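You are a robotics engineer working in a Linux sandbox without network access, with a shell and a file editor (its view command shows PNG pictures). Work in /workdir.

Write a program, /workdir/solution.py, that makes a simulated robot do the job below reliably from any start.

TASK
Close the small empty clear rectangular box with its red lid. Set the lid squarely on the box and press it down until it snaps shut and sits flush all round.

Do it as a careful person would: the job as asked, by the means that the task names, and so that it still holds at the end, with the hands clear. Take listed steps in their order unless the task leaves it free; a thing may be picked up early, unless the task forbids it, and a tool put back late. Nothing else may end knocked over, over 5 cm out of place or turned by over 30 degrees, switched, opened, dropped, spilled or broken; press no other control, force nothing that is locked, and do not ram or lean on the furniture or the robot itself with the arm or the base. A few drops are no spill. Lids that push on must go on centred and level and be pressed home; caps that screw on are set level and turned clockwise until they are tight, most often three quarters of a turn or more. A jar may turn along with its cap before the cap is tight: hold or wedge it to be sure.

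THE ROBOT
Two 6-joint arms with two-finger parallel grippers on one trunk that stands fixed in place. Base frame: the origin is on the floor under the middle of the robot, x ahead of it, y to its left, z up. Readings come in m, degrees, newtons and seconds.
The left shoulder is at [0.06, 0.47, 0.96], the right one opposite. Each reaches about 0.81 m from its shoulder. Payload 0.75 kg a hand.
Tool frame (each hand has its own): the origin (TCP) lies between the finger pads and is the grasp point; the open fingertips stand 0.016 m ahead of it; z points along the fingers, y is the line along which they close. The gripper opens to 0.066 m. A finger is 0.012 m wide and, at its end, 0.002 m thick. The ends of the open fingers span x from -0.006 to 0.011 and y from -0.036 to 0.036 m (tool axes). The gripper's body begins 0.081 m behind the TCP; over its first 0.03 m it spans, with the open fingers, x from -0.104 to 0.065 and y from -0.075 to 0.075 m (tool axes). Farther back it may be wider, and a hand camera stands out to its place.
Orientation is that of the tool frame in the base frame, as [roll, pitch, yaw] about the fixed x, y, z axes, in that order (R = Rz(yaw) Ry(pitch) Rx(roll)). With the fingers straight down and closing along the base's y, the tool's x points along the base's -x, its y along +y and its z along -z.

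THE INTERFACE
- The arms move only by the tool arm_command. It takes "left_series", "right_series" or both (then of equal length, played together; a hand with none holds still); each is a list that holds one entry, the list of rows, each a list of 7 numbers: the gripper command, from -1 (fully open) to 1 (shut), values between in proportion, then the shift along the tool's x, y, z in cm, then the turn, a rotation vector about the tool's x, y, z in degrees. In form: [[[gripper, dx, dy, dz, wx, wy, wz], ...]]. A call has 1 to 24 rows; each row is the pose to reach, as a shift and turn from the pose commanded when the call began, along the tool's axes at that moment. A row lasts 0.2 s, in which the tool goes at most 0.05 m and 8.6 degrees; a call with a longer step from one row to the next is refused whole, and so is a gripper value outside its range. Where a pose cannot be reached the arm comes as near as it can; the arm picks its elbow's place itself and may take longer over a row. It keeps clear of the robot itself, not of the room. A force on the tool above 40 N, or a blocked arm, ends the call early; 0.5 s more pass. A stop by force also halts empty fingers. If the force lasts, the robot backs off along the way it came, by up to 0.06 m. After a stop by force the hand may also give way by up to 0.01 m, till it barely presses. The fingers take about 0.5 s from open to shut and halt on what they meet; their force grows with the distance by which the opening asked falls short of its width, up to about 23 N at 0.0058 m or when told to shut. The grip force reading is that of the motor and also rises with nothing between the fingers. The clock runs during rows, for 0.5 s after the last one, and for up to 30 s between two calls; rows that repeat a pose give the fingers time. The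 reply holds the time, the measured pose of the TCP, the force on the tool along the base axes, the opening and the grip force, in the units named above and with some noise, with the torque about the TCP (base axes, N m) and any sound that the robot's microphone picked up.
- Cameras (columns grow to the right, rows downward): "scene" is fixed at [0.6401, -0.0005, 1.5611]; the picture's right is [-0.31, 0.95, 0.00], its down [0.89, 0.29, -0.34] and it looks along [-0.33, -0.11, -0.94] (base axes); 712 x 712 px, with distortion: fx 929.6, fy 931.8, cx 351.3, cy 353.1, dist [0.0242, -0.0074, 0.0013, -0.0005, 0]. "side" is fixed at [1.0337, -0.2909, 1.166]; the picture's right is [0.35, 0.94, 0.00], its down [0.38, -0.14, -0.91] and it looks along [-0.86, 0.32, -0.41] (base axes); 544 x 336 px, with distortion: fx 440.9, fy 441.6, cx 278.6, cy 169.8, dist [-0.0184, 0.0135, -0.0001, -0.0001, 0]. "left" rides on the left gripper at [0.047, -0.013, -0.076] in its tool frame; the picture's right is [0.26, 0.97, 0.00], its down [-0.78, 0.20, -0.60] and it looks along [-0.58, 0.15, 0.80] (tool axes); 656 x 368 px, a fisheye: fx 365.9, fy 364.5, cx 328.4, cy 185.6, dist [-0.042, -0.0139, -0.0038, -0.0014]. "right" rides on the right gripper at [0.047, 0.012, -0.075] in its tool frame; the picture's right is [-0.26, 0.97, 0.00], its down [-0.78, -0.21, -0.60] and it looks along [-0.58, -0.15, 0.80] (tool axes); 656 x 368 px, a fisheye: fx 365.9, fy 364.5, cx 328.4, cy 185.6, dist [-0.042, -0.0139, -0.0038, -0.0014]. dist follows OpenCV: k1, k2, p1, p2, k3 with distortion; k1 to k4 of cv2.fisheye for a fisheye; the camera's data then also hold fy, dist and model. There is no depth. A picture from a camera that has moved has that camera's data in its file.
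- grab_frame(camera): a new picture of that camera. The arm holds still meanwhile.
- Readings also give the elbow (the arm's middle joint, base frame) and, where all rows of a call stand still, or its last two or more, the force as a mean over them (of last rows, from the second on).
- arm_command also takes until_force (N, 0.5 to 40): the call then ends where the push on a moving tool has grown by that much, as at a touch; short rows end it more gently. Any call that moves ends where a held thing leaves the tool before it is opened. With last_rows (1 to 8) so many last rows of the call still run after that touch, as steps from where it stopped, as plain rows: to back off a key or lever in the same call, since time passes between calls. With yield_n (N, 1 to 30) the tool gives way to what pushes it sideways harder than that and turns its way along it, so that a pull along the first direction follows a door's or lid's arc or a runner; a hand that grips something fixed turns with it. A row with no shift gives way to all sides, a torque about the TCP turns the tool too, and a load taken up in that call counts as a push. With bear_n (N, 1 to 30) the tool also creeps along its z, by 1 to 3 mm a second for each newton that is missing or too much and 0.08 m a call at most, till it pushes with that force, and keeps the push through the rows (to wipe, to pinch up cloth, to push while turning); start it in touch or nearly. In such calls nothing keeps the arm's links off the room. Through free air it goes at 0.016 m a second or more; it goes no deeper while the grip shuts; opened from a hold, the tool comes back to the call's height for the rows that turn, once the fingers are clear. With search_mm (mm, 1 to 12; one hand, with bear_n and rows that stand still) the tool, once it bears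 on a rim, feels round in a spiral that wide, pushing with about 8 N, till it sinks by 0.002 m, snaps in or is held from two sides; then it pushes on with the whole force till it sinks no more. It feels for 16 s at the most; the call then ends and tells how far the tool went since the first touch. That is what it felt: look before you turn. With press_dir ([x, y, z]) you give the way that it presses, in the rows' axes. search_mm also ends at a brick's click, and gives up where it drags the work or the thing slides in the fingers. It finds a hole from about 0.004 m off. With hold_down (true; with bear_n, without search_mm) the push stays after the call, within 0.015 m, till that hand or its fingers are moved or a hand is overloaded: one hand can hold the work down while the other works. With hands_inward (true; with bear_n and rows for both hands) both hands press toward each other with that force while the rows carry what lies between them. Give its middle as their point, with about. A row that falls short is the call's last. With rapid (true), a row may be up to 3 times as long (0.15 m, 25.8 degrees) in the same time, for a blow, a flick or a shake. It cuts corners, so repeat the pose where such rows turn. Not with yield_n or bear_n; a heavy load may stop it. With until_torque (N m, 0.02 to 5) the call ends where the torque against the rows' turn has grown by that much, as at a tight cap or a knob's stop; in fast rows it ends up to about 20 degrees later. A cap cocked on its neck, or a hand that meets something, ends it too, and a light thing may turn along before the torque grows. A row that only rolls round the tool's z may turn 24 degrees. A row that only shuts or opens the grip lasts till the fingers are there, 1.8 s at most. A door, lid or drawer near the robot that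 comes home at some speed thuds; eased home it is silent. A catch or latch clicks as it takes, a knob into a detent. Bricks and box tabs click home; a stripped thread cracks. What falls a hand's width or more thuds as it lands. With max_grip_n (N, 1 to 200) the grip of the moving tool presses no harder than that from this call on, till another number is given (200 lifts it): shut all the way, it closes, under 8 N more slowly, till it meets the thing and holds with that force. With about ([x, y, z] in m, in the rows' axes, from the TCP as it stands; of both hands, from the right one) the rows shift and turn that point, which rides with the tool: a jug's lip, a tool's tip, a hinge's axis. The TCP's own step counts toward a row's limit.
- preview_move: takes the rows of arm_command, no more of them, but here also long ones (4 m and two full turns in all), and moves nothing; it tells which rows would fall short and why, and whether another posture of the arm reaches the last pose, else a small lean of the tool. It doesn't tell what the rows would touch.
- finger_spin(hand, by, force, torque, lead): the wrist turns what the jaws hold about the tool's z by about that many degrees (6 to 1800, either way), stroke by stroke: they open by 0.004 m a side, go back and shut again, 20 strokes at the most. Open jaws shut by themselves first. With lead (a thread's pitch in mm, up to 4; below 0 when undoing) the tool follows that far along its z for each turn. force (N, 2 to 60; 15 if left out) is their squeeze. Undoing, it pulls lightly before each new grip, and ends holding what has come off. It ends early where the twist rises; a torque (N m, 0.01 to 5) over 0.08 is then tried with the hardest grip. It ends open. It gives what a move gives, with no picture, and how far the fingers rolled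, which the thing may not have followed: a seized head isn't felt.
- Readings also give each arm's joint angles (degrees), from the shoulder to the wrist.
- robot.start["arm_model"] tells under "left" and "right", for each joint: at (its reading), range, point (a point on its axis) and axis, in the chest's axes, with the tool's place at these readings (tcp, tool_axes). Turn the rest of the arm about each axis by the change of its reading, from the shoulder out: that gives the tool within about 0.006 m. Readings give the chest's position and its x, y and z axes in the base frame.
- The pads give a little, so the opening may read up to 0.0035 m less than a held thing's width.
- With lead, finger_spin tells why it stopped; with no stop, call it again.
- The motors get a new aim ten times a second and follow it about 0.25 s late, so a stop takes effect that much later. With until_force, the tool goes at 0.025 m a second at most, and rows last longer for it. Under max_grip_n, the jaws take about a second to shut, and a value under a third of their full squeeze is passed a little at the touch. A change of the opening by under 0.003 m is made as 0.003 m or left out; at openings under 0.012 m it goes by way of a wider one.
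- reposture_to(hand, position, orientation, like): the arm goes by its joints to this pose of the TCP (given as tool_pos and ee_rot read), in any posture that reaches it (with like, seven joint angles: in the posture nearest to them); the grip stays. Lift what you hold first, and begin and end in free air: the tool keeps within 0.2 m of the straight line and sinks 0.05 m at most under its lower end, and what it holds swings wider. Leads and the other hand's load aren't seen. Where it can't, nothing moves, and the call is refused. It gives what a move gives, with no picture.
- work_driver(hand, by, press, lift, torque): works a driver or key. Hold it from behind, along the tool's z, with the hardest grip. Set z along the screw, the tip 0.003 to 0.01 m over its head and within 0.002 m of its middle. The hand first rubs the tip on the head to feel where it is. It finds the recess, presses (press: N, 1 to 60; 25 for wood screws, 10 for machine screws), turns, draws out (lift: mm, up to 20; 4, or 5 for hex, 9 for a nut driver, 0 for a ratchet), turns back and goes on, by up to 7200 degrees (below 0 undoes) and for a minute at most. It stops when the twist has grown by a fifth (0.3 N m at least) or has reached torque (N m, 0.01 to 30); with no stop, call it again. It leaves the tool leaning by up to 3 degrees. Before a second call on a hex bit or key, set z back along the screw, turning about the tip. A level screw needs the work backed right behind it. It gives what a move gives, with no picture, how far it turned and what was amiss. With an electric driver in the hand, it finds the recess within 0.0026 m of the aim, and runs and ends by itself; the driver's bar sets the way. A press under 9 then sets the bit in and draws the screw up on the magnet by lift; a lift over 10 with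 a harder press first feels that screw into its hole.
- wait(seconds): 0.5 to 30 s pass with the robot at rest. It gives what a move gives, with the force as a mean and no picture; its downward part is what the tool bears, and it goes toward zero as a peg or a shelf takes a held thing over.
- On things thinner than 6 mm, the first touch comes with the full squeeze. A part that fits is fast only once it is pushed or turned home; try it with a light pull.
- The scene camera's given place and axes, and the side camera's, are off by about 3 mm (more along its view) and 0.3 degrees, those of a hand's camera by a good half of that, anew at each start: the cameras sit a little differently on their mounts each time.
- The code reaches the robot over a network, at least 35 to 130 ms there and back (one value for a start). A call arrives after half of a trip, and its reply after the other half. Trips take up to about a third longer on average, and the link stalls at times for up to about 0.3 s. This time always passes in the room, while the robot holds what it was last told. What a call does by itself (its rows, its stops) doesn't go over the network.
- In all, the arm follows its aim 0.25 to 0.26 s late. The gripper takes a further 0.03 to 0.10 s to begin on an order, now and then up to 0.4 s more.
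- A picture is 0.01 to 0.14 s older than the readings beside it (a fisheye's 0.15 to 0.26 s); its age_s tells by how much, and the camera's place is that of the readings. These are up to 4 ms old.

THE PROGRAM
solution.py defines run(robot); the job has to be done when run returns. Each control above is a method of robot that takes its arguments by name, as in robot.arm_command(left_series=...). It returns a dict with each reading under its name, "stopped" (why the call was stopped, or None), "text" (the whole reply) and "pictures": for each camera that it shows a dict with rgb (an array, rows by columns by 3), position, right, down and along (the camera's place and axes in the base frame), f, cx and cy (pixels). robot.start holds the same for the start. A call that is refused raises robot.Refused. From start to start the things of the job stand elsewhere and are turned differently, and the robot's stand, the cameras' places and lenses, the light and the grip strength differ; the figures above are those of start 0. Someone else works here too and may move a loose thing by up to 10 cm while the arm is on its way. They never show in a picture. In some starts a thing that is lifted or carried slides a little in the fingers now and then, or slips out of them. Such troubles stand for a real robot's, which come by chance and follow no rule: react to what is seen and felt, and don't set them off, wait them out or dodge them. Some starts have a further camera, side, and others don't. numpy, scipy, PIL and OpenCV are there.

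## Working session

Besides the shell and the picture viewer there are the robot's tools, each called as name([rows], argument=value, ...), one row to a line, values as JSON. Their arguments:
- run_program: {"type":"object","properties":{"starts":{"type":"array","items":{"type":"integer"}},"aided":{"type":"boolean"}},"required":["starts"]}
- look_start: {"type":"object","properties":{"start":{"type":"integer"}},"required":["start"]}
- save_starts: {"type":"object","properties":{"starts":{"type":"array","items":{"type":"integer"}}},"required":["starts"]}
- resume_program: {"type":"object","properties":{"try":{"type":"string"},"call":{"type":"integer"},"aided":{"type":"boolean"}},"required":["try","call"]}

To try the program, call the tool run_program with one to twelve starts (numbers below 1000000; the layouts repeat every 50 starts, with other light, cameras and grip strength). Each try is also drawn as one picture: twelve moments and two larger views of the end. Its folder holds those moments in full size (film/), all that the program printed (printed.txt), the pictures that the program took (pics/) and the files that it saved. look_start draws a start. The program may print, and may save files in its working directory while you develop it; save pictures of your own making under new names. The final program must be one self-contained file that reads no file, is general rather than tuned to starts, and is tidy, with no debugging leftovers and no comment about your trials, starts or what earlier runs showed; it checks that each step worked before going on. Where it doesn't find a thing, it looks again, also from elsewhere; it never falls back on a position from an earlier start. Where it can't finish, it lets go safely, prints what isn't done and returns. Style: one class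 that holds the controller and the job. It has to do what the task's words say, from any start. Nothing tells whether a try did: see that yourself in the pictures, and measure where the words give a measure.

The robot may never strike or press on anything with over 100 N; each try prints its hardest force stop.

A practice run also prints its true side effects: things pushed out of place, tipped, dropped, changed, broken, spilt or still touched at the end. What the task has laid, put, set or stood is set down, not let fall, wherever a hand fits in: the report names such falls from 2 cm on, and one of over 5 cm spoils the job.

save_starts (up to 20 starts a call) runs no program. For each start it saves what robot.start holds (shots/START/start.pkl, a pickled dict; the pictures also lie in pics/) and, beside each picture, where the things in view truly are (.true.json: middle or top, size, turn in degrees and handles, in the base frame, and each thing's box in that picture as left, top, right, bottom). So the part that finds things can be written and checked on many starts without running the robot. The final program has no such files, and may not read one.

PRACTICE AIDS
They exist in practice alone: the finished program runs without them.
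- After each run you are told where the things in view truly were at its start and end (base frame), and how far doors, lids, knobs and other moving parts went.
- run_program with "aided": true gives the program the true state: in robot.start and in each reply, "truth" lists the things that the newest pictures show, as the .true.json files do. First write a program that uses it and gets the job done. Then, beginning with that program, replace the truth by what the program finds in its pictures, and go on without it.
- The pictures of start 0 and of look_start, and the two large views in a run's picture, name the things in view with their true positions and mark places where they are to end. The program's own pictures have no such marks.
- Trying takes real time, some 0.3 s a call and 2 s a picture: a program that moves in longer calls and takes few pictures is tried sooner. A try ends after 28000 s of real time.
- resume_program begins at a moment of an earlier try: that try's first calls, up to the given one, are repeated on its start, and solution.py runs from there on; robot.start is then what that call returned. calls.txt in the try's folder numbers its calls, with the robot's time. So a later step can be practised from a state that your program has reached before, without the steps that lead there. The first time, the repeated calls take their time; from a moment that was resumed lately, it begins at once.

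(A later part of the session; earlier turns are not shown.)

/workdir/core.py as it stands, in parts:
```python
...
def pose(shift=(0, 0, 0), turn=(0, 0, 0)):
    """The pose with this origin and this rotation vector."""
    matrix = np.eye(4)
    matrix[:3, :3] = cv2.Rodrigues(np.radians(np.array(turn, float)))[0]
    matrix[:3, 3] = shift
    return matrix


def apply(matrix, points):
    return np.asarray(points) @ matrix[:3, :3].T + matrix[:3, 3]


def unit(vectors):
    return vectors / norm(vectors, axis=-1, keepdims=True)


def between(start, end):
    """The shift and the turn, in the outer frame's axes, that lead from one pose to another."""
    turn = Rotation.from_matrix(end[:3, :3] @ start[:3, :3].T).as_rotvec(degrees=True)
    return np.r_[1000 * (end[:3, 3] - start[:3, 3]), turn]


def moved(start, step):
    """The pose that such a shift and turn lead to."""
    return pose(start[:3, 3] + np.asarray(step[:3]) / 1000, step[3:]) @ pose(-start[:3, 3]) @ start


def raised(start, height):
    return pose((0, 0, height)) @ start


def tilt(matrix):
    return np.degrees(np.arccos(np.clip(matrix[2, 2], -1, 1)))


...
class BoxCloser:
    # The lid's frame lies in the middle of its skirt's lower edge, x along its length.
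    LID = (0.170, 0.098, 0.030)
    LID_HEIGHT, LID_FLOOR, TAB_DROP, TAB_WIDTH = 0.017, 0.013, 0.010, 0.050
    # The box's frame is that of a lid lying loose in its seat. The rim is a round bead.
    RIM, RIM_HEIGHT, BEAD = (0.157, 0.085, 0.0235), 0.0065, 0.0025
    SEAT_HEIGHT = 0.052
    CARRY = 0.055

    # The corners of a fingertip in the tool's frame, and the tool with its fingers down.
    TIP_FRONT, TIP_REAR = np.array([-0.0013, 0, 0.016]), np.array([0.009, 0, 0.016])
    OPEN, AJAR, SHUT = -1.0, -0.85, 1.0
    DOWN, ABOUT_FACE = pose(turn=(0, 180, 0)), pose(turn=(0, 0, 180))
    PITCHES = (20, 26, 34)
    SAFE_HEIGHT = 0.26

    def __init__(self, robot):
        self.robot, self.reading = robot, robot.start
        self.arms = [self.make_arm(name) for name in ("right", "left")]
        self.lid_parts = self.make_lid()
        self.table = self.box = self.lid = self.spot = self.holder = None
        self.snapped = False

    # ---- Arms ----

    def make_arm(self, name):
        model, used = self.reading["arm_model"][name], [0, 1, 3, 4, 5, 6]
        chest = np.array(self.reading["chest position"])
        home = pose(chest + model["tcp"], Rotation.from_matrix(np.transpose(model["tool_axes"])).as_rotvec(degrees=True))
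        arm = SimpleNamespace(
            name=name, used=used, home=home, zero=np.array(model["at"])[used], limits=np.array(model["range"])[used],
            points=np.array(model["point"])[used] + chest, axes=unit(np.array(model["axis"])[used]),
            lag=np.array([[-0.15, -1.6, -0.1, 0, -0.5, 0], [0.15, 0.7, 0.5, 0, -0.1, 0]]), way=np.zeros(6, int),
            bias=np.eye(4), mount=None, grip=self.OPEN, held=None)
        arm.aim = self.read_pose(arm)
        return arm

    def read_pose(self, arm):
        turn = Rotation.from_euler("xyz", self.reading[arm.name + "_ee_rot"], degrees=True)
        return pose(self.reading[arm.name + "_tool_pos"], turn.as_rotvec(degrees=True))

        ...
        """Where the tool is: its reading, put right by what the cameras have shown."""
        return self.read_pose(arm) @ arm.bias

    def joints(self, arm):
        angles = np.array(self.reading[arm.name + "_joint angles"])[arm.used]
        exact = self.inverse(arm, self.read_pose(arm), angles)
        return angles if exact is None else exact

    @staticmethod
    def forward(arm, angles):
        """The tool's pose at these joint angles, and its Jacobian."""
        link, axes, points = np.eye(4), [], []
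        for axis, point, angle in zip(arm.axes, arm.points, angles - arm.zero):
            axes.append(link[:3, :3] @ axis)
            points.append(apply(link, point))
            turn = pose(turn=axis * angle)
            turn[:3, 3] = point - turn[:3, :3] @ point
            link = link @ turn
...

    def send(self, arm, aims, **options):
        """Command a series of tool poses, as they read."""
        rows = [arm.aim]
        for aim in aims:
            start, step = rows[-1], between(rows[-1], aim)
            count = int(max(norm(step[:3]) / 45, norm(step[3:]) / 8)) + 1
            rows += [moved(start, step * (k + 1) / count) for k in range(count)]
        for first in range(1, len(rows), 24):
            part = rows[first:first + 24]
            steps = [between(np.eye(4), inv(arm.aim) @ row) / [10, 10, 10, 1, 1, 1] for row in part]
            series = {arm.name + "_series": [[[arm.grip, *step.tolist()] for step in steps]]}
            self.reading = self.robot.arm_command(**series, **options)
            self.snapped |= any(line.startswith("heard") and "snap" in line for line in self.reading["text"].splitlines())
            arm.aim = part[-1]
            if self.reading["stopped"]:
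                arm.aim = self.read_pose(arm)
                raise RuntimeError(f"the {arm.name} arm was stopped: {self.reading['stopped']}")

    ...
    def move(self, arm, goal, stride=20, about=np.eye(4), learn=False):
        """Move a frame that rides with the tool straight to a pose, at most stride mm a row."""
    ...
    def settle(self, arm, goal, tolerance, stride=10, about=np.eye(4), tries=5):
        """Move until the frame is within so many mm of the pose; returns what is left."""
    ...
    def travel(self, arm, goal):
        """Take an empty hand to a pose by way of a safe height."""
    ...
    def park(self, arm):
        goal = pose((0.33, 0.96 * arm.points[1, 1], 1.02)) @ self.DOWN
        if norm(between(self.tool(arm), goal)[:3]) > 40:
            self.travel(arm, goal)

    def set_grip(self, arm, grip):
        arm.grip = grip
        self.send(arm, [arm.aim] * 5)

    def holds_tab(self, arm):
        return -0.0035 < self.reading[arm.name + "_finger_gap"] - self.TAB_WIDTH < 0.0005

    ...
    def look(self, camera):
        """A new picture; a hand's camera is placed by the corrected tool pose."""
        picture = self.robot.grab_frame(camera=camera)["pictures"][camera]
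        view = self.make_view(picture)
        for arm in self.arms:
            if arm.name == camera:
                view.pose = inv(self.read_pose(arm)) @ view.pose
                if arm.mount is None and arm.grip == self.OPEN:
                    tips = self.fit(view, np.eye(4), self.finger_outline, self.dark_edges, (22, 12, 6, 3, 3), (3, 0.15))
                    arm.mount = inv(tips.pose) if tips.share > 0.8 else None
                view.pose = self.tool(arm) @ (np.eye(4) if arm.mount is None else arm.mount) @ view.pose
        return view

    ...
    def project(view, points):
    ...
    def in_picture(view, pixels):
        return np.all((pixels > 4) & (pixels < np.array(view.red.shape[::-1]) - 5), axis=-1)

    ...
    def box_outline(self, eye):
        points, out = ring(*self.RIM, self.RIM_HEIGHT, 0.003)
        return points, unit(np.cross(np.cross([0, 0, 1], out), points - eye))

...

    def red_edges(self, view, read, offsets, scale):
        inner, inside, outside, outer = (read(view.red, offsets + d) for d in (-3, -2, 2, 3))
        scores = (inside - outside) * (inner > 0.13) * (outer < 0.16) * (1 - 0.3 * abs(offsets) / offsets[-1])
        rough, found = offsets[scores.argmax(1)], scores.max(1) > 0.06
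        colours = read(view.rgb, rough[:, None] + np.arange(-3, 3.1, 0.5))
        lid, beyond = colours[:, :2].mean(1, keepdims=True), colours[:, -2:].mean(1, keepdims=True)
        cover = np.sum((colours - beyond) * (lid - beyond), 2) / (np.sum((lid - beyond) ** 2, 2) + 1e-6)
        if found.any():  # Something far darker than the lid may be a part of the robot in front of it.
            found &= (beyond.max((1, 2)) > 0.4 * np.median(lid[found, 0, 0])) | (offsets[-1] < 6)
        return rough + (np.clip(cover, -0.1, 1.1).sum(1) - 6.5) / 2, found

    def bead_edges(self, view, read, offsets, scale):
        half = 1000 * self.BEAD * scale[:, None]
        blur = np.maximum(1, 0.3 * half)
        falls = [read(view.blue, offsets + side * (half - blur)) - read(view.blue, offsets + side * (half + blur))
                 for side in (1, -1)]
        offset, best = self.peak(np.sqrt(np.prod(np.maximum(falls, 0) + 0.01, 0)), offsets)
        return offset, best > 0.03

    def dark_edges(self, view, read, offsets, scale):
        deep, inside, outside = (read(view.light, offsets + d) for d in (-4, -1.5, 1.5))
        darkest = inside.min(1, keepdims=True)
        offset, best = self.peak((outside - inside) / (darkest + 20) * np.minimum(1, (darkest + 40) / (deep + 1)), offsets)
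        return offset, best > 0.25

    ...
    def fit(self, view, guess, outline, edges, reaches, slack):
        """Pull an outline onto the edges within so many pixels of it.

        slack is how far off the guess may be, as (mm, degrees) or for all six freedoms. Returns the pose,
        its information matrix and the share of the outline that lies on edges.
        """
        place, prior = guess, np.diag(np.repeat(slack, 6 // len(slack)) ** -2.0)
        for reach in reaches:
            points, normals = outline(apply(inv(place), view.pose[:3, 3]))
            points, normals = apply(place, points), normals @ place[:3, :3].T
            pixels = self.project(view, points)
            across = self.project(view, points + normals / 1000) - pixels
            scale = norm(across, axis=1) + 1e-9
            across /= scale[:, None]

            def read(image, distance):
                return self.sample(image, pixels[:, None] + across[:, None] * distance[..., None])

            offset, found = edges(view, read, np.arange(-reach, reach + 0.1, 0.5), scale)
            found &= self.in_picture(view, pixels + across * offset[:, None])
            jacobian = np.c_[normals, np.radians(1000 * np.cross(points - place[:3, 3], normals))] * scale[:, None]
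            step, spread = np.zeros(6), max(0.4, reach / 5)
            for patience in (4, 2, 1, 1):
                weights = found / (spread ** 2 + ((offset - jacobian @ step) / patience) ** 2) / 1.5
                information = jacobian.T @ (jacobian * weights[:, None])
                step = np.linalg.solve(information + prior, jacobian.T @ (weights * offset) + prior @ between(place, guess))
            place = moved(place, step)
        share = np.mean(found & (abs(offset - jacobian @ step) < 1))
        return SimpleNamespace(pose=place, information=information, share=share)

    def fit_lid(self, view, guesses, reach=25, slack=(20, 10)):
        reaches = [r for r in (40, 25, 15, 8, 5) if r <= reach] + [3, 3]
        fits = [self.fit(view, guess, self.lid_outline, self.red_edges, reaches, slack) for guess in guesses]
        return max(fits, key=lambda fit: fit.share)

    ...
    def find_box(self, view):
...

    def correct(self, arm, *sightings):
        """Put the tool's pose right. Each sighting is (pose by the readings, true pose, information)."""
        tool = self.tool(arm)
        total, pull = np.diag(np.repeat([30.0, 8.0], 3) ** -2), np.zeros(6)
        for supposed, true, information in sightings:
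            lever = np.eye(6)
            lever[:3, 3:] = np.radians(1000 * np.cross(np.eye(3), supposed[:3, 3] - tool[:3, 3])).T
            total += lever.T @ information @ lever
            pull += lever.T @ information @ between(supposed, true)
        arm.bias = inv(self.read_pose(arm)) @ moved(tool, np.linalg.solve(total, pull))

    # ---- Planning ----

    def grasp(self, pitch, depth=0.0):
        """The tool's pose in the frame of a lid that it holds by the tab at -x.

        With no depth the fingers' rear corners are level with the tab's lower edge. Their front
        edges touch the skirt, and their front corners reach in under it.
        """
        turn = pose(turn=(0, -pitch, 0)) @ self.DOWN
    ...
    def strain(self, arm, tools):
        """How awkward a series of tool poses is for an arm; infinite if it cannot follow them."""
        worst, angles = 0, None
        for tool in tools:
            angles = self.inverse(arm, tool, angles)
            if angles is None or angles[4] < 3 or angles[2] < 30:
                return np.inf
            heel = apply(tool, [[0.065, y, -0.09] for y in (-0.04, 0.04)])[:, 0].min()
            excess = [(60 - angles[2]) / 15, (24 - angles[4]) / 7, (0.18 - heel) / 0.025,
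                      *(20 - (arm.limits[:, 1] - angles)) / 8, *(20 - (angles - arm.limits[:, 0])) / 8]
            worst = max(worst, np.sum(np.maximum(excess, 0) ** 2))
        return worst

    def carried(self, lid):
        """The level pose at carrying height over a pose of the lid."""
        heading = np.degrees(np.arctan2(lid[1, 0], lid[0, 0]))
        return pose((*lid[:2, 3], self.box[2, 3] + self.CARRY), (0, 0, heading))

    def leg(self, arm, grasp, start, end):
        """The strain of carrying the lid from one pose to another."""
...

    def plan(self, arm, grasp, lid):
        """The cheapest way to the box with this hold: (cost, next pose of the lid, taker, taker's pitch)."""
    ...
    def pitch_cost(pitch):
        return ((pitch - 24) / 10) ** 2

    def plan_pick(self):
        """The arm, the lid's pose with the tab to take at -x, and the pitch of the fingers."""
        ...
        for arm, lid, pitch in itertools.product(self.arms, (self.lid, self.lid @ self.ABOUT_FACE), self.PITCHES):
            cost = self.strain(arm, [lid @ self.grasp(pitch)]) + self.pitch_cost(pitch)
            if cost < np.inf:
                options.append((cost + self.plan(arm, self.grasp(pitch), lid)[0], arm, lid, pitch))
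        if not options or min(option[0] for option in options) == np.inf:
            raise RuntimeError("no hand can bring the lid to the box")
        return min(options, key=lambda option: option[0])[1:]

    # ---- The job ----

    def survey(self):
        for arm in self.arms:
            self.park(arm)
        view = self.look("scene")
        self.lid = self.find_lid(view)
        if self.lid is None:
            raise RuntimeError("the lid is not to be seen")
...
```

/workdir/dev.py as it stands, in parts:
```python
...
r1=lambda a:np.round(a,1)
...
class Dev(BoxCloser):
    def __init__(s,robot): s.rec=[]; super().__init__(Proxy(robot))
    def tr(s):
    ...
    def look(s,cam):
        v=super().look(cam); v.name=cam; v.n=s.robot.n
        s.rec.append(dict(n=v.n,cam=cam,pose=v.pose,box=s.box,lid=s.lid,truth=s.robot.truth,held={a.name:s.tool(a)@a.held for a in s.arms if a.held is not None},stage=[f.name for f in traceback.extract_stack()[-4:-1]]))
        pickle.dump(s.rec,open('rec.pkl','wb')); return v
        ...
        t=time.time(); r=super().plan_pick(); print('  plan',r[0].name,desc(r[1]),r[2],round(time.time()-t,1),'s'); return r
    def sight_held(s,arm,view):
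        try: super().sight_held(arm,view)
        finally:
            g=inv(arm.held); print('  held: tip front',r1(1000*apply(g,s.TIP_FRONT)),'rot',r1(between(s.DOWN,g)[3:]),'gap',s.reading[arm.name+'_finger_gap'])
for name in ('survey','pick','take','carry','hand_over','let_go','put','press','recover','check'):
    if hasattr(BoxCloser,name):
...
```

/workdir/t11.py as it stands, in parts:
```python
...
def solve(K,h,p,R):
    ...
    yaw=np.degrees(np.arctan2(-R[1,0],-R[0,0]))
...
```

View /workdir/v/a.png

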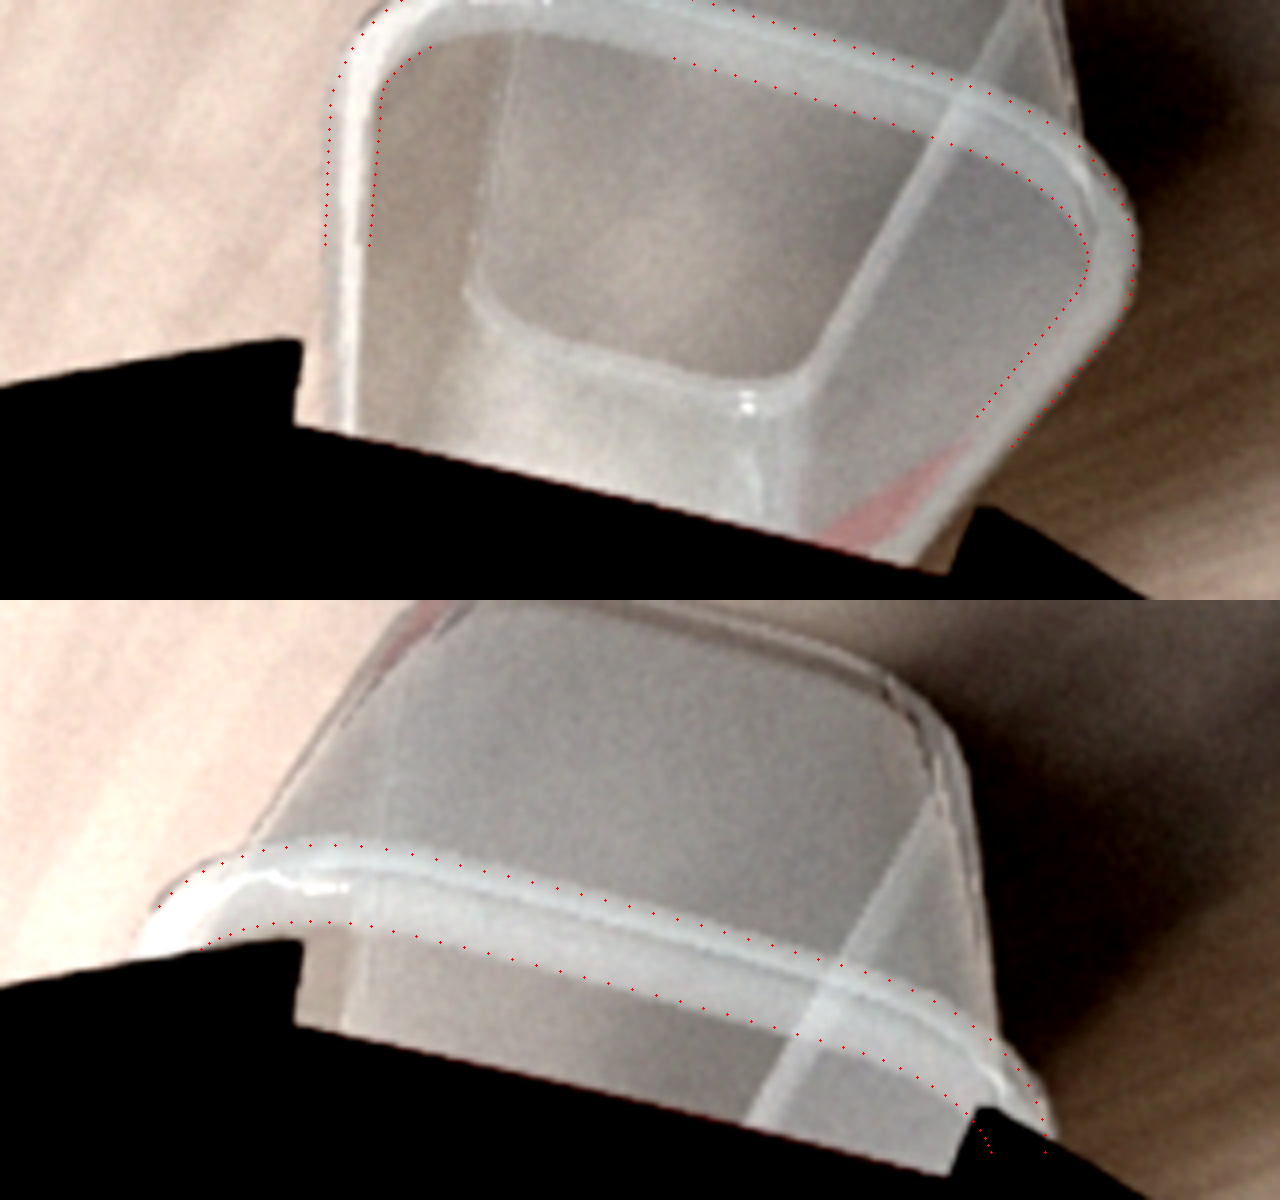

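```bash
cd /workdir; cp core.py core_v1.py; python3 - <<'E'
s=open('core.py').read()
def rep(a,b,n=1):
    global s
    assert s.count(a)==n,(a,s.count(a))
    s=s.replace(a,b)
rep('''    RIM, RIM_HEIGHT, BEAD = (0.157, 0.085, 0.0235), 0.0065, 0.0025
    SEAT_HEIGHT = 0.052
    CARRY = 0.055
''','''    RIM, RIM_HEIGHT, BEAD = (0.157, 0.085, 0.0235), 0.0055, (0.0025, 0.0035)
    SEAT_HEIGHT = 0.052
    # Over the seat: the carrying height, and two poses from which the hand's camera sees the rim.
    CARRY, HIGH, LOW = 0.055, pose((0.008, 0, 0.07)), pose((0.014, 0, 0.029))
''')
rep("PITCHES = (20, 26, 34)","PITCHES = (22, 26, 30)")
rep('''        self.snapped = False

    # ---- Arms ----
''','''        self.placed = self.snapped = self.box_stayed = False

    def call(self, control, **arguments):
        try:
            reply = getattr(self.robot, control)(**arguments)
        except self.robot.Refused as refusal:
            raise RuntimeError(f"a call was refused: {refusal}") from refusal
        self.snapped |= any(line.startswith("heard") and "snap" in line for line in reply["text"].splitlines())
        return reply

    # ---- Arms ----
''')
rep("grip=self.OPEN, held=None)","grip=self.OPEN, held=None, setbacks=[])")
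rep("def send(self, arm, aims, **options):","def send(self, arm, aims):")
rep('''            series = {arm.name + "_series": [[[arm.grip, *step.tolist()] for step in steps]]}
            self.reading = self.robot.arm_command(**series, **options)
            self.snapped |= any(line.startswith("heard") and "snap" in line for line in self.reading["text"].splitlines())
''','''            series = {arm.name + "_series": [[[arm.grip, *step.tolist()] for step in steps]]}
            self.reading = self.call("arm_command", **series)
''')
rep('''        picture = self.robot.grab_frame(camera=camera)["pictures"][camera]
        view = self.make_view(picture)
''','''        view = self.make_view(self.call("grab_frame", camera=camera)["pictures"][camera])
''')
rep('''    @staticmethod
    def make_view(picture):''','''    def views(self):
        """Pictures of the table, as many as are asked for: from the fixed cameras, then from each hand."""
        for camera in ("scene", "side"):
            if camera in self.robot.start["pictures"]:
                yield self.look(camera)
        for arm in self.arms:
            for x, inward in ((0.38, 0.25), (0.33, 0.42), (0.5, 0.3)):
                y = arm.points[1, 1] - inward * np.sign(arm.points[1, 1])
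                self.travel(arm, pose((x, y, 1.03)) @ self.DOWN)
                yield self.look(arm.name)
            self.park(arm)

    @staticmethod
    def make_view(picture):''')
rep('''def red_edges(self, view, read, offsets, scale):''','''def red_edges(self, view, read, offsets, scale, normals):''')
rep('''def dark_edges(self, view, read, offsets, scale):''','''def dark_edges(self, view, read, offsets, scale, normals):''')
rep('''    def bead_edges(self, view, read, offsets, scale):
        half = 1000 * self.BEAD * scale[:, None]
        blur = np.maximum(1, 0.3 * half)
''','''    def bead_edges(self, view, read, offsets, scale, normals):
        half = 1000 * (np.interp(abs(normals[:, 2]), (0, 1), self.BEAD) * scale)[:, None]
        blur = np.clip(0.3 * half, 1, 1.5)
''')
rep("np.maximum(falls, 0) + 0.01","np.clip(falls, 0, 0.12) + 0.01")
rep("np.arange(-reach, reach + 0.1, 0.5), scale)","np.arange(-reach, reach + 0.1, 0.5), scale, normals)")
rep('''            excess = [(60 - angles[2]) / 15, (24 - angles[4]) / 7,''','''            excess = [(60 - angles[2]) / 15, (16 - angles[4]) / 6,''')
rep('''            worst = max(worst, np.sum(np.maximum(excess, 0) ** 2))
''','''            setbacks = sum(norm(between(tool, place) * [1, 1, 0.5, 15, 15, 15]) < 60 for place in arm.setbacks)
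            worst = max(worst, np.sum(np.maximum(excess, 0) ** 2) + setbacks)
''')
rep('''    def carried(self, lid):
        """The level pose at carrying height over a pose of the lid."""
        heading = np.degrees(np.arctan2(lid[1, 0], lid[0, 0]))
        return pose((*lid[:2, 3], self.box[2, 3] + self.CARRY), (0, 0, heading))
''','''    def carried(self, lid):
        return levelled(lid, self.box[2, 3] + self.CARRY)
''')
rep('''def tilt(matrix):''','''def levelled(start, height):
    """The level pose at this height that has the same place and heading."""
    return pose((*start[:2, 3], height), (0, 0, np.degrees(np.arctan2(start[1, 0], start[0, 0]))))


def tilt(matrix):''')
rep("return ((pitch - 24) / 10) ** 2","return ((pitch - 30) / 5) ** 2")
i=s.index("    # ---- The job ----")
s=s[:i]+'''    def free_place(self, arm):
        """The handiest pose on the table for the held lid, near where it was first found."""
        options = []
        for part, heading in itertools.product((0, 0.15, 0.3), range(0, 360, 20)):
            place = pose(self.spot + part * (self.box[:3, 3] - self.spot) * [1, 1, 0], (0, 0, heading))
            options.append((self.leg(arm, inv(arm.held), self.tool(arm) @ arm.held, place) + 10 * part, place))
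        return min(options, key=lambda option: option[0])[1]

    def plan_press(self):
        """The arm, and its pose with the shut fingertips on the middle of the lid."""
        options = []
        for arm in self.arms:
            reach = self.lid[:3, 3] - arm.points[1]
            turn = pose(turn=(0, 0, np.degrees(np.arctan2(reach[1], reach[0])))) @ pose(turn=(0, -20, 0)) @ self.DOWN
            tool = pose(apply(self.lid, (0, 0, self.LID_FLOOR))) @ turn @ pose(-self.TIP_REAR)
            options.append((self.strain(arm, [tool]), arm, tool))
        return min(options, key=lambda option: option[0])[1:]

    # ---- Sighting ----

    def survey(self):
        """With the arms out of the way, find the lid, and the box unless the lid covers it."""
        for arm in self.arms:
            self.park(arm)
        self.lid = next((lid for lid in map(self.find_lid, self.views()) if lid is not None), None)
        if self.lid is None:
            raise RuntimeError("the lid is not to be seen")
        if self.table is None:
            self.table, self.spot = self.lid[2, 3] - self.TAB_DROP, self.lid[:3, 3]
        lies_flat = self.lid[2, 3] < self.table + 0.022 and tilt(self.lid) < 7
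        if lies_flat:
            self.lid = levelled(self.lid, self.spot[2])
        self.placed = self.placed and self.lies_on_box()
        if not self.placed:
            views = self.views() if lies_flat or self.box is None else [self.look("scene")]
            self.box = next((box for box in map(self.find_box, views) if box is not None), self.box)
        if self.box is None:
            raise RuntimeError("the box is not to be seen")

    def lies_on_box(self):
        error = min((between(seat, self.lid) for seat in (self.box, self.box @ self.ABOUT_FACE)), key=lambda e: abs(e[5]))
        return norm(error[:2]) < 14 and abs(error[2]) < 14 and norm(error[3:]) < 8

    def sight_lid(self, arm, lid, wide=False):
        """Look at the lid from a hand, and correct that hand by it."""
        shifts = itertools.product((0, -0.03, 0.03), repeat=2) if wide else [(0, 0)]
        seen = self.fit_lid(self.look(arm.name), [lid @ pose((x, y, 0)) for x, y in shifts], 40 if wide else 25)
        error = between(seen.pose, lid)
        if seen.share < 0.35 or norm(error[:3]) > (50 if wide else 20) or norm(error[3:]) > 15:
            raise RuntimeError("the lid is not where it was")
        arm.bias = inv(self.read_pose(arm)) @ lid @ inv(seen.pose) @ self.tool(arm)

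    def sight_held(self, arm):
        """Measure how the lid lies in the fingers; returns the picture."""
        view, tool = self.look(arm.name), self.tool(arm)
        seen = self.fit_lid(view, [tool @ arm.held], 5, (1.5, 1.5))
        if seen.share < 0.55:
            pivots = [pose(self.TIP_FRONT, (0, -sag, 0)) @ pose(-self.TIP_FRONT) for sag in (0, -4, 4, 8, 14, 20)]
            slid = self.fit_lid(view, [tool @ pivot @ arm.held for pivot in pivots], 15, (4, 4))
            seen = max(seen, slid, key=lambda fit: fit.share)
        if not self.holds_tab(arm) or seen.share < 0.25:
            raise RuntimeError("the lid is not firmly in the fingers")
        arm.held = inv(tool) @ seen.pose
        return view

    def sight_carried(self, arm):
        """Correct a hand by where the scene camera sees the lid that it holds."""
        view, lid = self.look("scene"), self.tool(arm) @ arm.held
        shifts = itertools.product((0, -0.03, 0.03), repeat=2)
        seen = self.fit_lid(view, [lid @ pose((x, y, 0)) for x, y in shifts], 25, (15, 3))
        if seen.share > 0.35:
            self.correct(arm, lid, seen)

    def sight_box(self, arm, seat, wide=False):
        """The seat as the hand's camera sees it behind the fingertips, or None if it is not there."""
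        view = self.sight_held(arm)
        camera = view.pose[:3, 3]
        horizon = np.cross(*(apply(self.tool(arm), self.TIP_REAR + np.outer((1, -1), (0, 0.025, 0))) - camera))
        fits = []
        for x, y in itertools.product((0, -0.009, 0.009) if wide else (0,), repeat=2):
            guess = seat @ pose((x, y, 0))

            def outline(eye):
                points, normals = self.box_outline(eye)
                points_here = apply(guess, points)
                clear = ((points_here - camera) @ horizon > 0) & self.in_picture(view, self.project(view, points_here))
                return points[clear], normals[clear]

            if len(outline(apply(inv(guess), camera))[0]) > 15:
                slack = (8, 2.5) if wide else (3, 0.4)
                fits.append(self.fit(view, guess, outline, self.bead_edges, (15, 10, 6, 4, 3), slack))
        seen = max(fits, key=lambda fit: fit.share, default=None)
        return seen.pose if seen and seen.share > 0.65 else None

    # ---- The job ----

    def take(self, arm, lid, pitch, depth, push):
        """Close in on a tab by sight and pinch it."""
        grasp = self.grasp(pitch, depth)

        def station(back, up):
            return lid @ pose((-back, 0, up)) @ grasp

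        arm.grip = self.OPEN
        self.travel(arm, station(0.045, 0.07))
        self.sight_lid(arm, lid, wide=True)
        self.settle(arm, station(0.02, 0.025), 4, 15)
        self.sight_lid(arm, lid)
        arm.grip = self.AJAR
        self.settle(arm, station(0.008, 0.004), 2)
        self.sight_lid(arm, lid)
        self.settle(arm, station(0.005, 0.001), 1.2, 4, tries=3)
        self.move(arm, station(-push, 0.0005), 3)
        self.set_grip(arm, self.SHUT)
        arm.held = inv(grasp) @ pose((push / 2, 0, 0))
        self.sight_held(arm)
        slip = between(inv(arm.held), grasp)
        if slip[0] > 2 or slip[2] < -3 - 1000 * depth:
            arm.setbacks.append(station(0, 0))
            raise RuntimeError("the fingers have too little of the tab")
        self.holder = arm

    def pick(self):
        arm, lid, pitch = self.plan_pick()
        self.take(arm, lid, pitch, *((0, 0.004) if lid[2, 3] < self.table + 0.022 else (0.002, 0.002)))
        self.move(arm, raised(self.tool(arm), 0.015), 5, learn=True)
        self.sight_held(arm)

    def carry(self, arm, goal):
        """Bring the lid to a pose by way of the carrying height, with looks at the hold on the way."""
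        start = self.carried(self.tool(arm) @ arm.held)
        step = between(start, goal)
        count = int(max(norm(step[:3]) / 130, norm(step[3:]) / 50)) + 1
        for part in np.linspace(0, 1, count + 1):
            self.move(arm, moved(start, step * part), 15, arm.held)
            self.sight_held(arm)
        self.sight_carried(arm)
        self.settle(arm, goal, 3, about=arm.held)

    def hand_over(self, giver, meeting, taker, pitch):
        self.carry(giver, meeting)
        self.take(taker, self.tool(giver) @ giver.held @ self.ABOUT_FACE, pitch, 0.003, 0.001)
        self.let_go(giver)
        self.park(giver)

    def let_go(self, arm):
        """Open the fingers and draw them back from under the lid's skirt."""
        arm.held = None
        if self.holder is arm:
            self.holder = None
        self.set_grip(arm, self.OPEN)
        tool = self.tool(arm)
        self.move(arm, pose(0.02 * unit(tool[:3, 0] * [1, 1, 0]) + [0, 0, 0.015]) @ tool, 8)

    def set_down(self, arm):
        """Lower the lid onto what is under it, and let go."""
        lid = self.tool(arm) @ arm.held
        rest = self.box[2, 3] if norm((lid - self.box)[:2, 3]) < 0.11 else self.spot[2]
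        self.move(arm, levelled(lid, rest + 0.003), 6, arm.held)
        self.let_go(arm)

    def find_box_again(self, arm):
        """Take the lid aside, out of the scene camera's way; lay it down if that is not enough."""
        self.carry(arm, self.carried(self.free_place(arm)))
        box = self.find_box(self.look("scene"))
        if box is None:
            self.set_down(arm)
        else:
            self.box_stayed = min(norm(between(self.box, seat)) for seat in (box, box @ self.ABOUT_FACE)) < 4
            self.box = box

    def put(self, arm, seat):
        """Line the lid up over the box, lower it into its seat and let go."""
        self.carry(arm, seat @ self.HIGH)
        for look in range(4):
            seen = self.sight_box(arm, seat, wide=look == 0)
            if seen is None:
                if not self.box_stayed:
                    return self.find_box_again(arm)
                self.sight_carried(arm)
            else:
                seat = seen
            if norm(between(self.tool(arm) @ arm.held, seat @ self.LOW)) < 4:
                break
            self.settle(arm, seat @ self.LOW, 2, about=arm.held)
        self.settle(arm, raised(seat, 0.023), 1.2, 4, arm.held, tries=4)
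        self.move(arm, raised(seat, 0.003), 3, arm.held)
        self.box, self.placed, self.box_stayed = levelled(seat, self.box[2, 3]), True, False
        return self.let_go(arm)

    def deliver(self, arm):
        self.sight_held(arm)
        cost, goal, taker, pitch = self.plan(arm, inv(arm.held), self.tool(arm) @ arm.held)
        if cost == np.inf:
            raise RuntimeError("this hold cannot bring the lid to the box")
        if taker:
            self.hand_over(arm, goal, taker, pitch)
        else:
            self.put(arm, goal)

    def press(self):
        """Press on the middle of the lid, harder step by step, until it snaps."""
        self.lid = levelled(self.lid, self.box[2, 3])
        arm, tool = self.plan_press()
        self.travel(arm, pose(0.06 * unit(tool[:3, 0] * [1, 1, 0]) + [0, 0, 0.07]) @ tool)
        self.sight_lid(arm, self.lid, wide=True)
        arm.grip = self.SHUT
        self.settle(arm, raised(tool, 0.025), 5, 15)
        self.settle(arm, raised(tool, 0.008), 2, tries=2)
        lean = np.zeros(6)
        for depth in np.arange(0.002, 0.07, 0.004):
            aim = moved(raised(tool, -depth), lean)
            self.move(arm, aim)
            if self.snapped or self.reading[arm.name + "_wrist_force"][2] > 35:
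                break
            lean[:2] = 0.7 * between(self.tool(arm), aim)[:2]  # The loaded arm bends outward and would drag the box.
        self.move(arm, raised(tool, 0.03), 10)
        arm.grip = self.OPEN
        if not self.snapped:
            self.placed = False
            arm.setbacks.append(tool)
            raise RuntimeError("the lid does not snap")

    def recover(self):
        """Free each hand that has no firm hold of the lid."""
        for arm in self.arms:
            if arm is self.holder and self.holds_tab(arm):
                continue
            if arm.grip != self.OPEN or self.table is not None and self.tool(arm)[2, 3] < self.table + 0.15:
                self.let_go(arm)

    def work(self):
        """Do the next step. Returns whether the box is shut and the hands are clear."""
        if self.holder:
            self.deliver(self.holder)
            return False
        self.survey()
        if self.snapped:
            return True
        if self.placed:
            self.press()
        else:
            self.pick()
        return False

    def run(self):
        troubles = 0
        for _ in range(40):
            try:
                if self.work():
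                    print("The box is shut." if self.placed else "The lid snapped, but is not seen to sit flush.")
                    return
            except RuntimeError as trouble:
                print("Trouble:", trouble)
                troubles += 1
                if troubles > 6:
                    break
                self.recover()
        print("Not done: the lid has not snapped onto the box.")


def run(robot):
    BoxCloser(robot).run()
'''
i=s.index("    def correct(self, arm, *sightings):"); j=s.index("    # ---- Planning ----")
s=s[:i]+'''    def correct(self, arm, supposed, seen):
        """Put the tool's pose right, as far as a fit tells where a thing that rides with it truly is."""
        tool, lever = self.tool(arm), np.eye(6)
        lever[:3, 3:] = np.radians(1000 * np.cross(np.eye(3), supposed[:3, 3] - tool[:3, 3])).T
        weight, prior = lever.T @ seen.information / 4, np.diag(np.repeat([30.0, 8.0], 3) ** -2)
        step = np.linalg.solve(weight @ lever + prior, weight @ between(supposed, seen.pose))
        arm.bias = inv(self.read_pose(arm)) @ moved(tool, step)

'''+s[j:]
open('core.py','w').write(s)

d=open('dev.py').read()
d=d.replace('''    def sight_held(s,arm,view):
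        try: super().sight_held(arm,view)
''','''    def fit(s,view,guess,outline,edges,*a):
        f=super().fit(view,guess,outline,edges,*a)
        if edges==s.bead_edges and view.name!='scene': s.boxfits.append(f)
        return f
    def sight_box(s,arm,seat,wide=False):
        s.boxfits=[]; r=super().sight_box(arm,seat,wide); s.rec[-1].update(seat=seat,tool=s.tool(arm),lidheld=s.tool(arm)@arm.held,wide=wide); pickle.dump(s.rec,open('rec.pkl','wb'))
        if s.boxfits:
            f=max(s.boxfits,key=lambda f:f.share); rel=inv(f.pose)@s.tool(arm)@arm.held
            t={t['name']:t for t in s.robot.truth or []}; tr=''
            if 'lid' in t and 'sample box' in t:
                R=f.pose[:3,:3]; tr=f"true {r1(1000*R.T@(np.array(t['lid']['centre'])-t['sample box']['centre']-[0,0,0.0305]))} yaw {(t['lid']['yaw']-t['sample box']['yaw']+90)%180-90} tilt {t['lid']['tilt']}"
            print('  BOXFIT',arm.name,'wide' if wide else 'near',f'share {f.share:.2f} d',r1(between(seat,f.pose)),'rel',r1(between(np.eye(4),rel)),tr)
        return r
    def sight_held(s,arm):
        try: return super().sight_held(arm)
''')
d=d.replace("def __init__(s,robot): s.rec=[];","def __init__(s,robot): s.rec=[]; s.boxfits=[];")
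d=d.replace("v=super().look(cam); v.name=cam;","s.cam=cam; v=super().look(cam); v.name=cam;")
d=d.replace("view.name!='scene'","s.cam!='scene'")
d=d.replace("'press','recover','check')","'press','recover','set_down','find_box_again','deliver')")
open('dev.py','w').write(d)
E
cat > solution.py <<'E'
import sys; sys.path.insert(0,'/workdir')
from dev import *
def run(robot):
    try: Dev(robot).run()
    except Exception as e: print('CRASH',traceback.format_exc())
    print('\n'*3000)
E
cat t12.py
```

```text
from dev import *; from t5 import things
class R:
    Refused=Exception
    def __init__(s,d): s.start=d
for s in range(30):
    d=pickle.load(open(f'shots/{s}/start.pkl','rb')); b=BoxCloser(R(d)); th=things(s)
    v=b.make_view(d['pictures']['scene']); t0=time.time(); lid=b.find_lid(v); t1=time.time()
    L=pose([*th['lid']['centre'][:2],0.73],[0,0,th['lid']['yaw']]); B=pose([*th['sample box']['centre'][:2],0.772],[0,0,th['sample box']['yaw']])
    b.table=0.72 if lid is None else lid[2,3]-0.01; box=b.find_box(v)
    b.lid,b.box=L,B; t2=time.time(); arm,l,pitch=b.plan_pick(); t3=time.time(); c,g,tk,p2=b.plan(arm,b.grasp(pitch),l)
    print(s,None if lid is None else r1(between(L,lid)[:3]),None if box is None else r1(between(B,box)[:3]),f'{t1-t0:.1f}s {t3-t2:.1f}s',arm.name,pitch,round(c,1),tk and (tk.name,p2,desc(g)))
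```

```bash
cd /workdir; sed -i 's/print(s,None if lid/q=b.inverse(arm,l@b.grasp(pitch)); print(s,np.round(q),None if lid/' t12.py; python3 t12.py
```

```text
0 [ 21.  42.  99.  46.  16. -66.] [-4.3  2.7 -8.4] [-3.7  4.8 -3.5] 2.2s 1.5s right 30 3.1 ('left', 30, '[ 0.5272 -0.051   0.827 ] rpy [  0.   0. 100.]')
1 [ 26.  35. 112.  47.  11. -64.] [ 2.9 -0.6  2.2] [ 0.8 -0.1  8.3] 2.1s 0.0s right 26 1.0 None
2 [  31.   30.  129.  139.   11. -152.] [ 2.7 -4.8  3.8] [ 3.3 -3.6  4.2] 2.2s 0.0s right 30 0.8 None
3 [ 26.  35. 112.  47.  11. -64.] [-0.8 -4.2 -3.3] [-0.9 -3.5 -3.4] 2.2s 2.3s right 26 3.9 ('left', 30, '[0.4103 0.0183 0.827 ] rpy [  0.   0. 100.]')
4 [ 26.  35. 112.  47.  11. -64.] [10.2 -2.1 -6.4] [ 6.4 -1.1 -2. ] 1.9s 0.0s right 26 0.6 None
5 [ 34.  34. 112.  20.  12. -30.] [2.4 2.9 2.8] [1.9 3.3 3.4] 2.0s 0.0s right 22 1.1 None
6 [ 26.  35. 112.  47.  11. -64.] [-0.3  3.1 -4. ] [-1.2  2.9  0.3] 2.3s 2.0s right 26 4.5 ('left', 26, '[0.4472 0.0165 0.827 ] rpy [ 0.  0. 80.]')
7 [ 75.  36. 112. -54.  36. 121.] [ 5.  -3.6 -2.8] [ 1.6 -1.5 10.5] 1.5s 0.7s right 30 1.1 None
8 [ 26.  35. 113.  47.  11. -64.] [ 14.9 -10.6 -37.3] None 1.4s 1.6s right 26 3.8 ('left', 30, '[ 0.449  -0.0558  0.827 ] rpy [  0.   0. 100.]')
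9 [ 34.  34. 112.  20.  12. -30.] None [-3.8 -0.5  1.3] 1.4s 0.0s right 22 0.4 None
10 [ 34.  34. 112.  20.  12. -30.] [-1.4  0.5 -7.1] [-5.3  3.2 -1. ] 1.8s 0.0s right 22 0.5 None
11 [ 35.  39. 103.  21.  13. -30.] [1.4 0.7 4.6] [0.4 0.8 8.6] 2.1s 0.0s right 26 0.4 None
12 [ 35.  39. 103.  21.  13. -30.] [ 2.3 -1.3 -3.5] [-0.3  0.3 -0.5] 2.2s 0.0s right 26 0.4 None
13 [ 35.  39. 103.  21.  13. -30.] [ 3.3 -0.1 -2.5] [ 4.7 -1.9  4.3] 2.1s 0.0s right 26 0.3 None
14 [ 75.  36. 112. -54.  36. 121.] [-5.9  4.4 -7.1] [-6.1  3.5 -0.6] 2.2s 4.3s right 30 7.2 ('left', 30, '[ 0.3458 -0.0454  0.827 ] rpy [  0.   0. 100.]')
15 [ 26.  35. 112.  47.  11. -64.] [-1.2 -5.  -7.7] [-3.  -3.5 -4.6] 2.3s 2.2s right 26 3.9 ('left', 30, '[ 0.4634 -0.0288  0.827 ] rpy [  0.   0. 100.]')
16 [ 26.  35. 112.  47.  11. -64.] [ 0.3 -0.9  0.6] [-0.5 -0.2  3.6] 2.2s 0.0s right 26 0.6 None
17 [  25.   35.  115.   82.   10. -100.] [-3.7 -2.8 -3.3] [-3.8 -0.6  1. ] 2.1s 2.2s right 30 5.9 None
18 [ 34.  34. 112.  20.  12. -30.] [  3.9  -0.  -12.6] [ 0.4  2.9 -5.7] 2.1s 2.2s right 22 3.7 ('left', 30, '[ 0.4656 -0.0708  0.827 ] rpy [  0.   0. 100.]')
19 [ 28.  40. 100.  27.  16. -42.] [-5.3 -3.4 -4.8] [-2.7 -1.2 -1.9] 2.1s 1.4s right 26 4.1 ('left', 26, '[0.5054 0.0132 0.827 ] rpy [ 0.  0. 80.]')
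20 [ 26.  35. 112.  47.  11. -64.] [-10.5  -3.2  -3.6] [-10.   -4.3   2.7] 2.1s 2.3s right 26 4.0 ('left', 30, '[ 0.488  -0.0918  0.827 ] rpy [  0.   0. 120.]')
21 [ 26.  35. 112.  47.  11. -64.] [-2.6 -0.8 -1.4] [-4.3 -0.3  0.9] 2.2s 0.0s right 26 0.9 None
22 [ 35.  39. 103.  21.  13. -30.] [-0.1 -0.4  0.5] [0.1 2.  1.5] 2.4s 1.9s right 26 3.6 ('left', 30, '[ 0.4955 -0.0427  0.827 ] rpy [  0.   0. 100.]')
23 [ 26.  35. 113.  47.  11. -64.] [-7.   0.7 -3.1] [-5.8 -0.8  2.6] 2.2s 0.0s right 26 0.6 None
24 [ 28.  40. 100.  27.  16. -42.] [0.1 0.3 0.5] [-0.6  1.   4.7] 2.3s 0.0s right 26 0.0 None
25 [ 75.  36. 112. -54.  36. 121.] [-1.1 -2.9 -1.4] [-3.2 -3.2  3.5] 2.2s 0.8s right 30 1.1 None
26 [ 28.  40. 100.  27.  16. -42.] [ 5.4  1.4 -3.3] [3.8 3.4 0.9] 2.1s 0.0s right 26 0.1 None
27 [ 35.  39. 103.  21.  13. -30.] [-4.5 -3.5  6.9] [-2.6 -2.5  1.2] 2.2s 0.0s right 26 1.7 None
28 [ 35.  39. 103.  21.  13. -30.] [ 3.4 -3.  -2.4] [-3.  -0.3  9.6] 2.3s 1.3s right 26 8.1 ('left', 22, '[ 0.4964 -0.0187  0.827 ] rpy [  0.   0. 100.]')
29 [ 26.  35. 112.  47.  11. -64.] [ 6.3  2.4 -1.9] [ 1.9  2.2 -0.9] 2.1s 0.0s right 26 0.8 None
```

run_program(starts=[2,12,5,7], aided=true)

```text
start 2: the program ran to its end; ended at 424 s after 281 calls; force stops 0; side effects: none; picture: runs/016_start2/film.png
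truly, at the start (base frame, m): sample box middle [0.453, 0.059, 0.75], turned -142.0 degrees; lid middle [0.46, -0.177, 0.738], turned -135.0 degrees; kitchen scale tare button middle [0.657, -0.078, 0.739], slid to -0.0 (shut 0.0, open 0.002); storage box middle [0.423, 0.416, 0.788], turned -129.0 degrees; kitchen scale middle [0.679, 0.021, 0.729], turned -45.0 degrees
truly, at the end (base frame, m): sample box middle [0.468, 0.049, 0.75], turned -140.0 degrees; storage box middle [0.423, 0.416, 0.788], turned -129.0 degrees
truly, parts that move: kitchen scale tare button slides from 0 (shut) to 2 (open) mm: -0 at the start, -0 to -0 on the way, -0 at the end; black cord lock plunger slides from 0 (shut) to 3 (open) mm: -0 at the start, -0 to -0 on the way, -0 at the end

start 12: the program ran to its end; ended at 96 s after 60 calls; force stops 0; side effects: none; picture: runs/016_start12/film.png
truly, at the start (base frame, m): sample box middle [0.371, 0.052, 0.75], turned -78.0 degrees; lid middle [0.53, -0.106, 0.738], turned -135.0 degrees; kitchen scale tare button middle [0.728, -0.008, 0.739], slid to -0.0 (shut 0.0, open 0.002)
truly, at the end (base frame, m): sample box middle [0.373, 0.056, 0.75], turned -77.0 degrees; storage box middle [0.494, 0.486, 0.788], turned -129.0 degrees; cord lock middle [0.45, 0.767, 0.73], turned -53.0 degrees
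truly, parts that move: kitchen scale tare button slides from 0 (shut) to 2 (open) mm: -0 at the start, -0 to -0 on the way, -0 at the end

start 5: the program ran to its end; ended at 187 s after 119 calls; force stops 0; side effects: none; picture: runs/016_start5/film.png
truly, at the start (base frame, m): sample box middle [0.396, -0.027, 0.75], turned -31.0 degrees; lid middle [0.495, -0.141, 0.738], turned -135.0 degrees; kitchen scale tare button middle [0.692, -0.043, 0.739], slid to -0.0 (shut 0.0, open 0.002)
truly, at the end (base frame, m): sample box middle [0.402, -0.024, 0.75], turned -31.0 degrees; storage box middle [0.458, 0.451, 0.788], turned -129.0 degrees
truly, parts that move: kitchen scale tare button slides from 0 (shut) to 2 (open) mm: -0 at the start, -0 to -0 on the way, -0 at the end; black cord lock plunger slides from 0 (shut) to 3 (open) mm: -0 at the start, -0 to -0 on the way, -0 at the end

start 7: the program ran to its end; ended at 145 s after 61 calls; force stops 0; side effects: none; picture: runs/016_start7/film.png
truly, at the start (base frame, m): sample box middle [0.346, 0.11, 0.75], turned -106.0 degrees; lid middle [0.35, -0.1, 0.738], turned 180.0 degrees; kitchen scale tare button middle [0.559, -0.17, 0.739], slid to -0.0 (shut 0.0, open 0.002); kitchen scale middle [0.645, -0.115, 0.729], turned -90.0 degrees; sanding block middle [0.6, -0.265, 0.735], turned -178.0 degrees; rubber stamp middle [0.575, -0.345, 0.759], turned 180.0 degrees
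truly, at the end (base frame, m): sample box middle [0.346, 0.11, 0.75], turned -106.0 degrees; lid middle [0.35, -0.1, 0.738], turned 180.0 degrees; kitchen scale tare button middle [0.559, -0.17, 0.739], slid to -0.0 (shut 0.0, open 0.002); sanding block middle [0.6, -0.265, 0.735], turned -178.0 degrees; kitchen scale middle [0.645, -0.115, 0.729], turned -90.0 degrees; rubber stamp middle [0.575, -0.345, 0.759], turned 180.0 degrees
truly, parts that move: kitchen scale tare button slides from 0 (shut) to 2 (open) mm: -0 at the start, -0 to -0 on the way, -0 at the end
```

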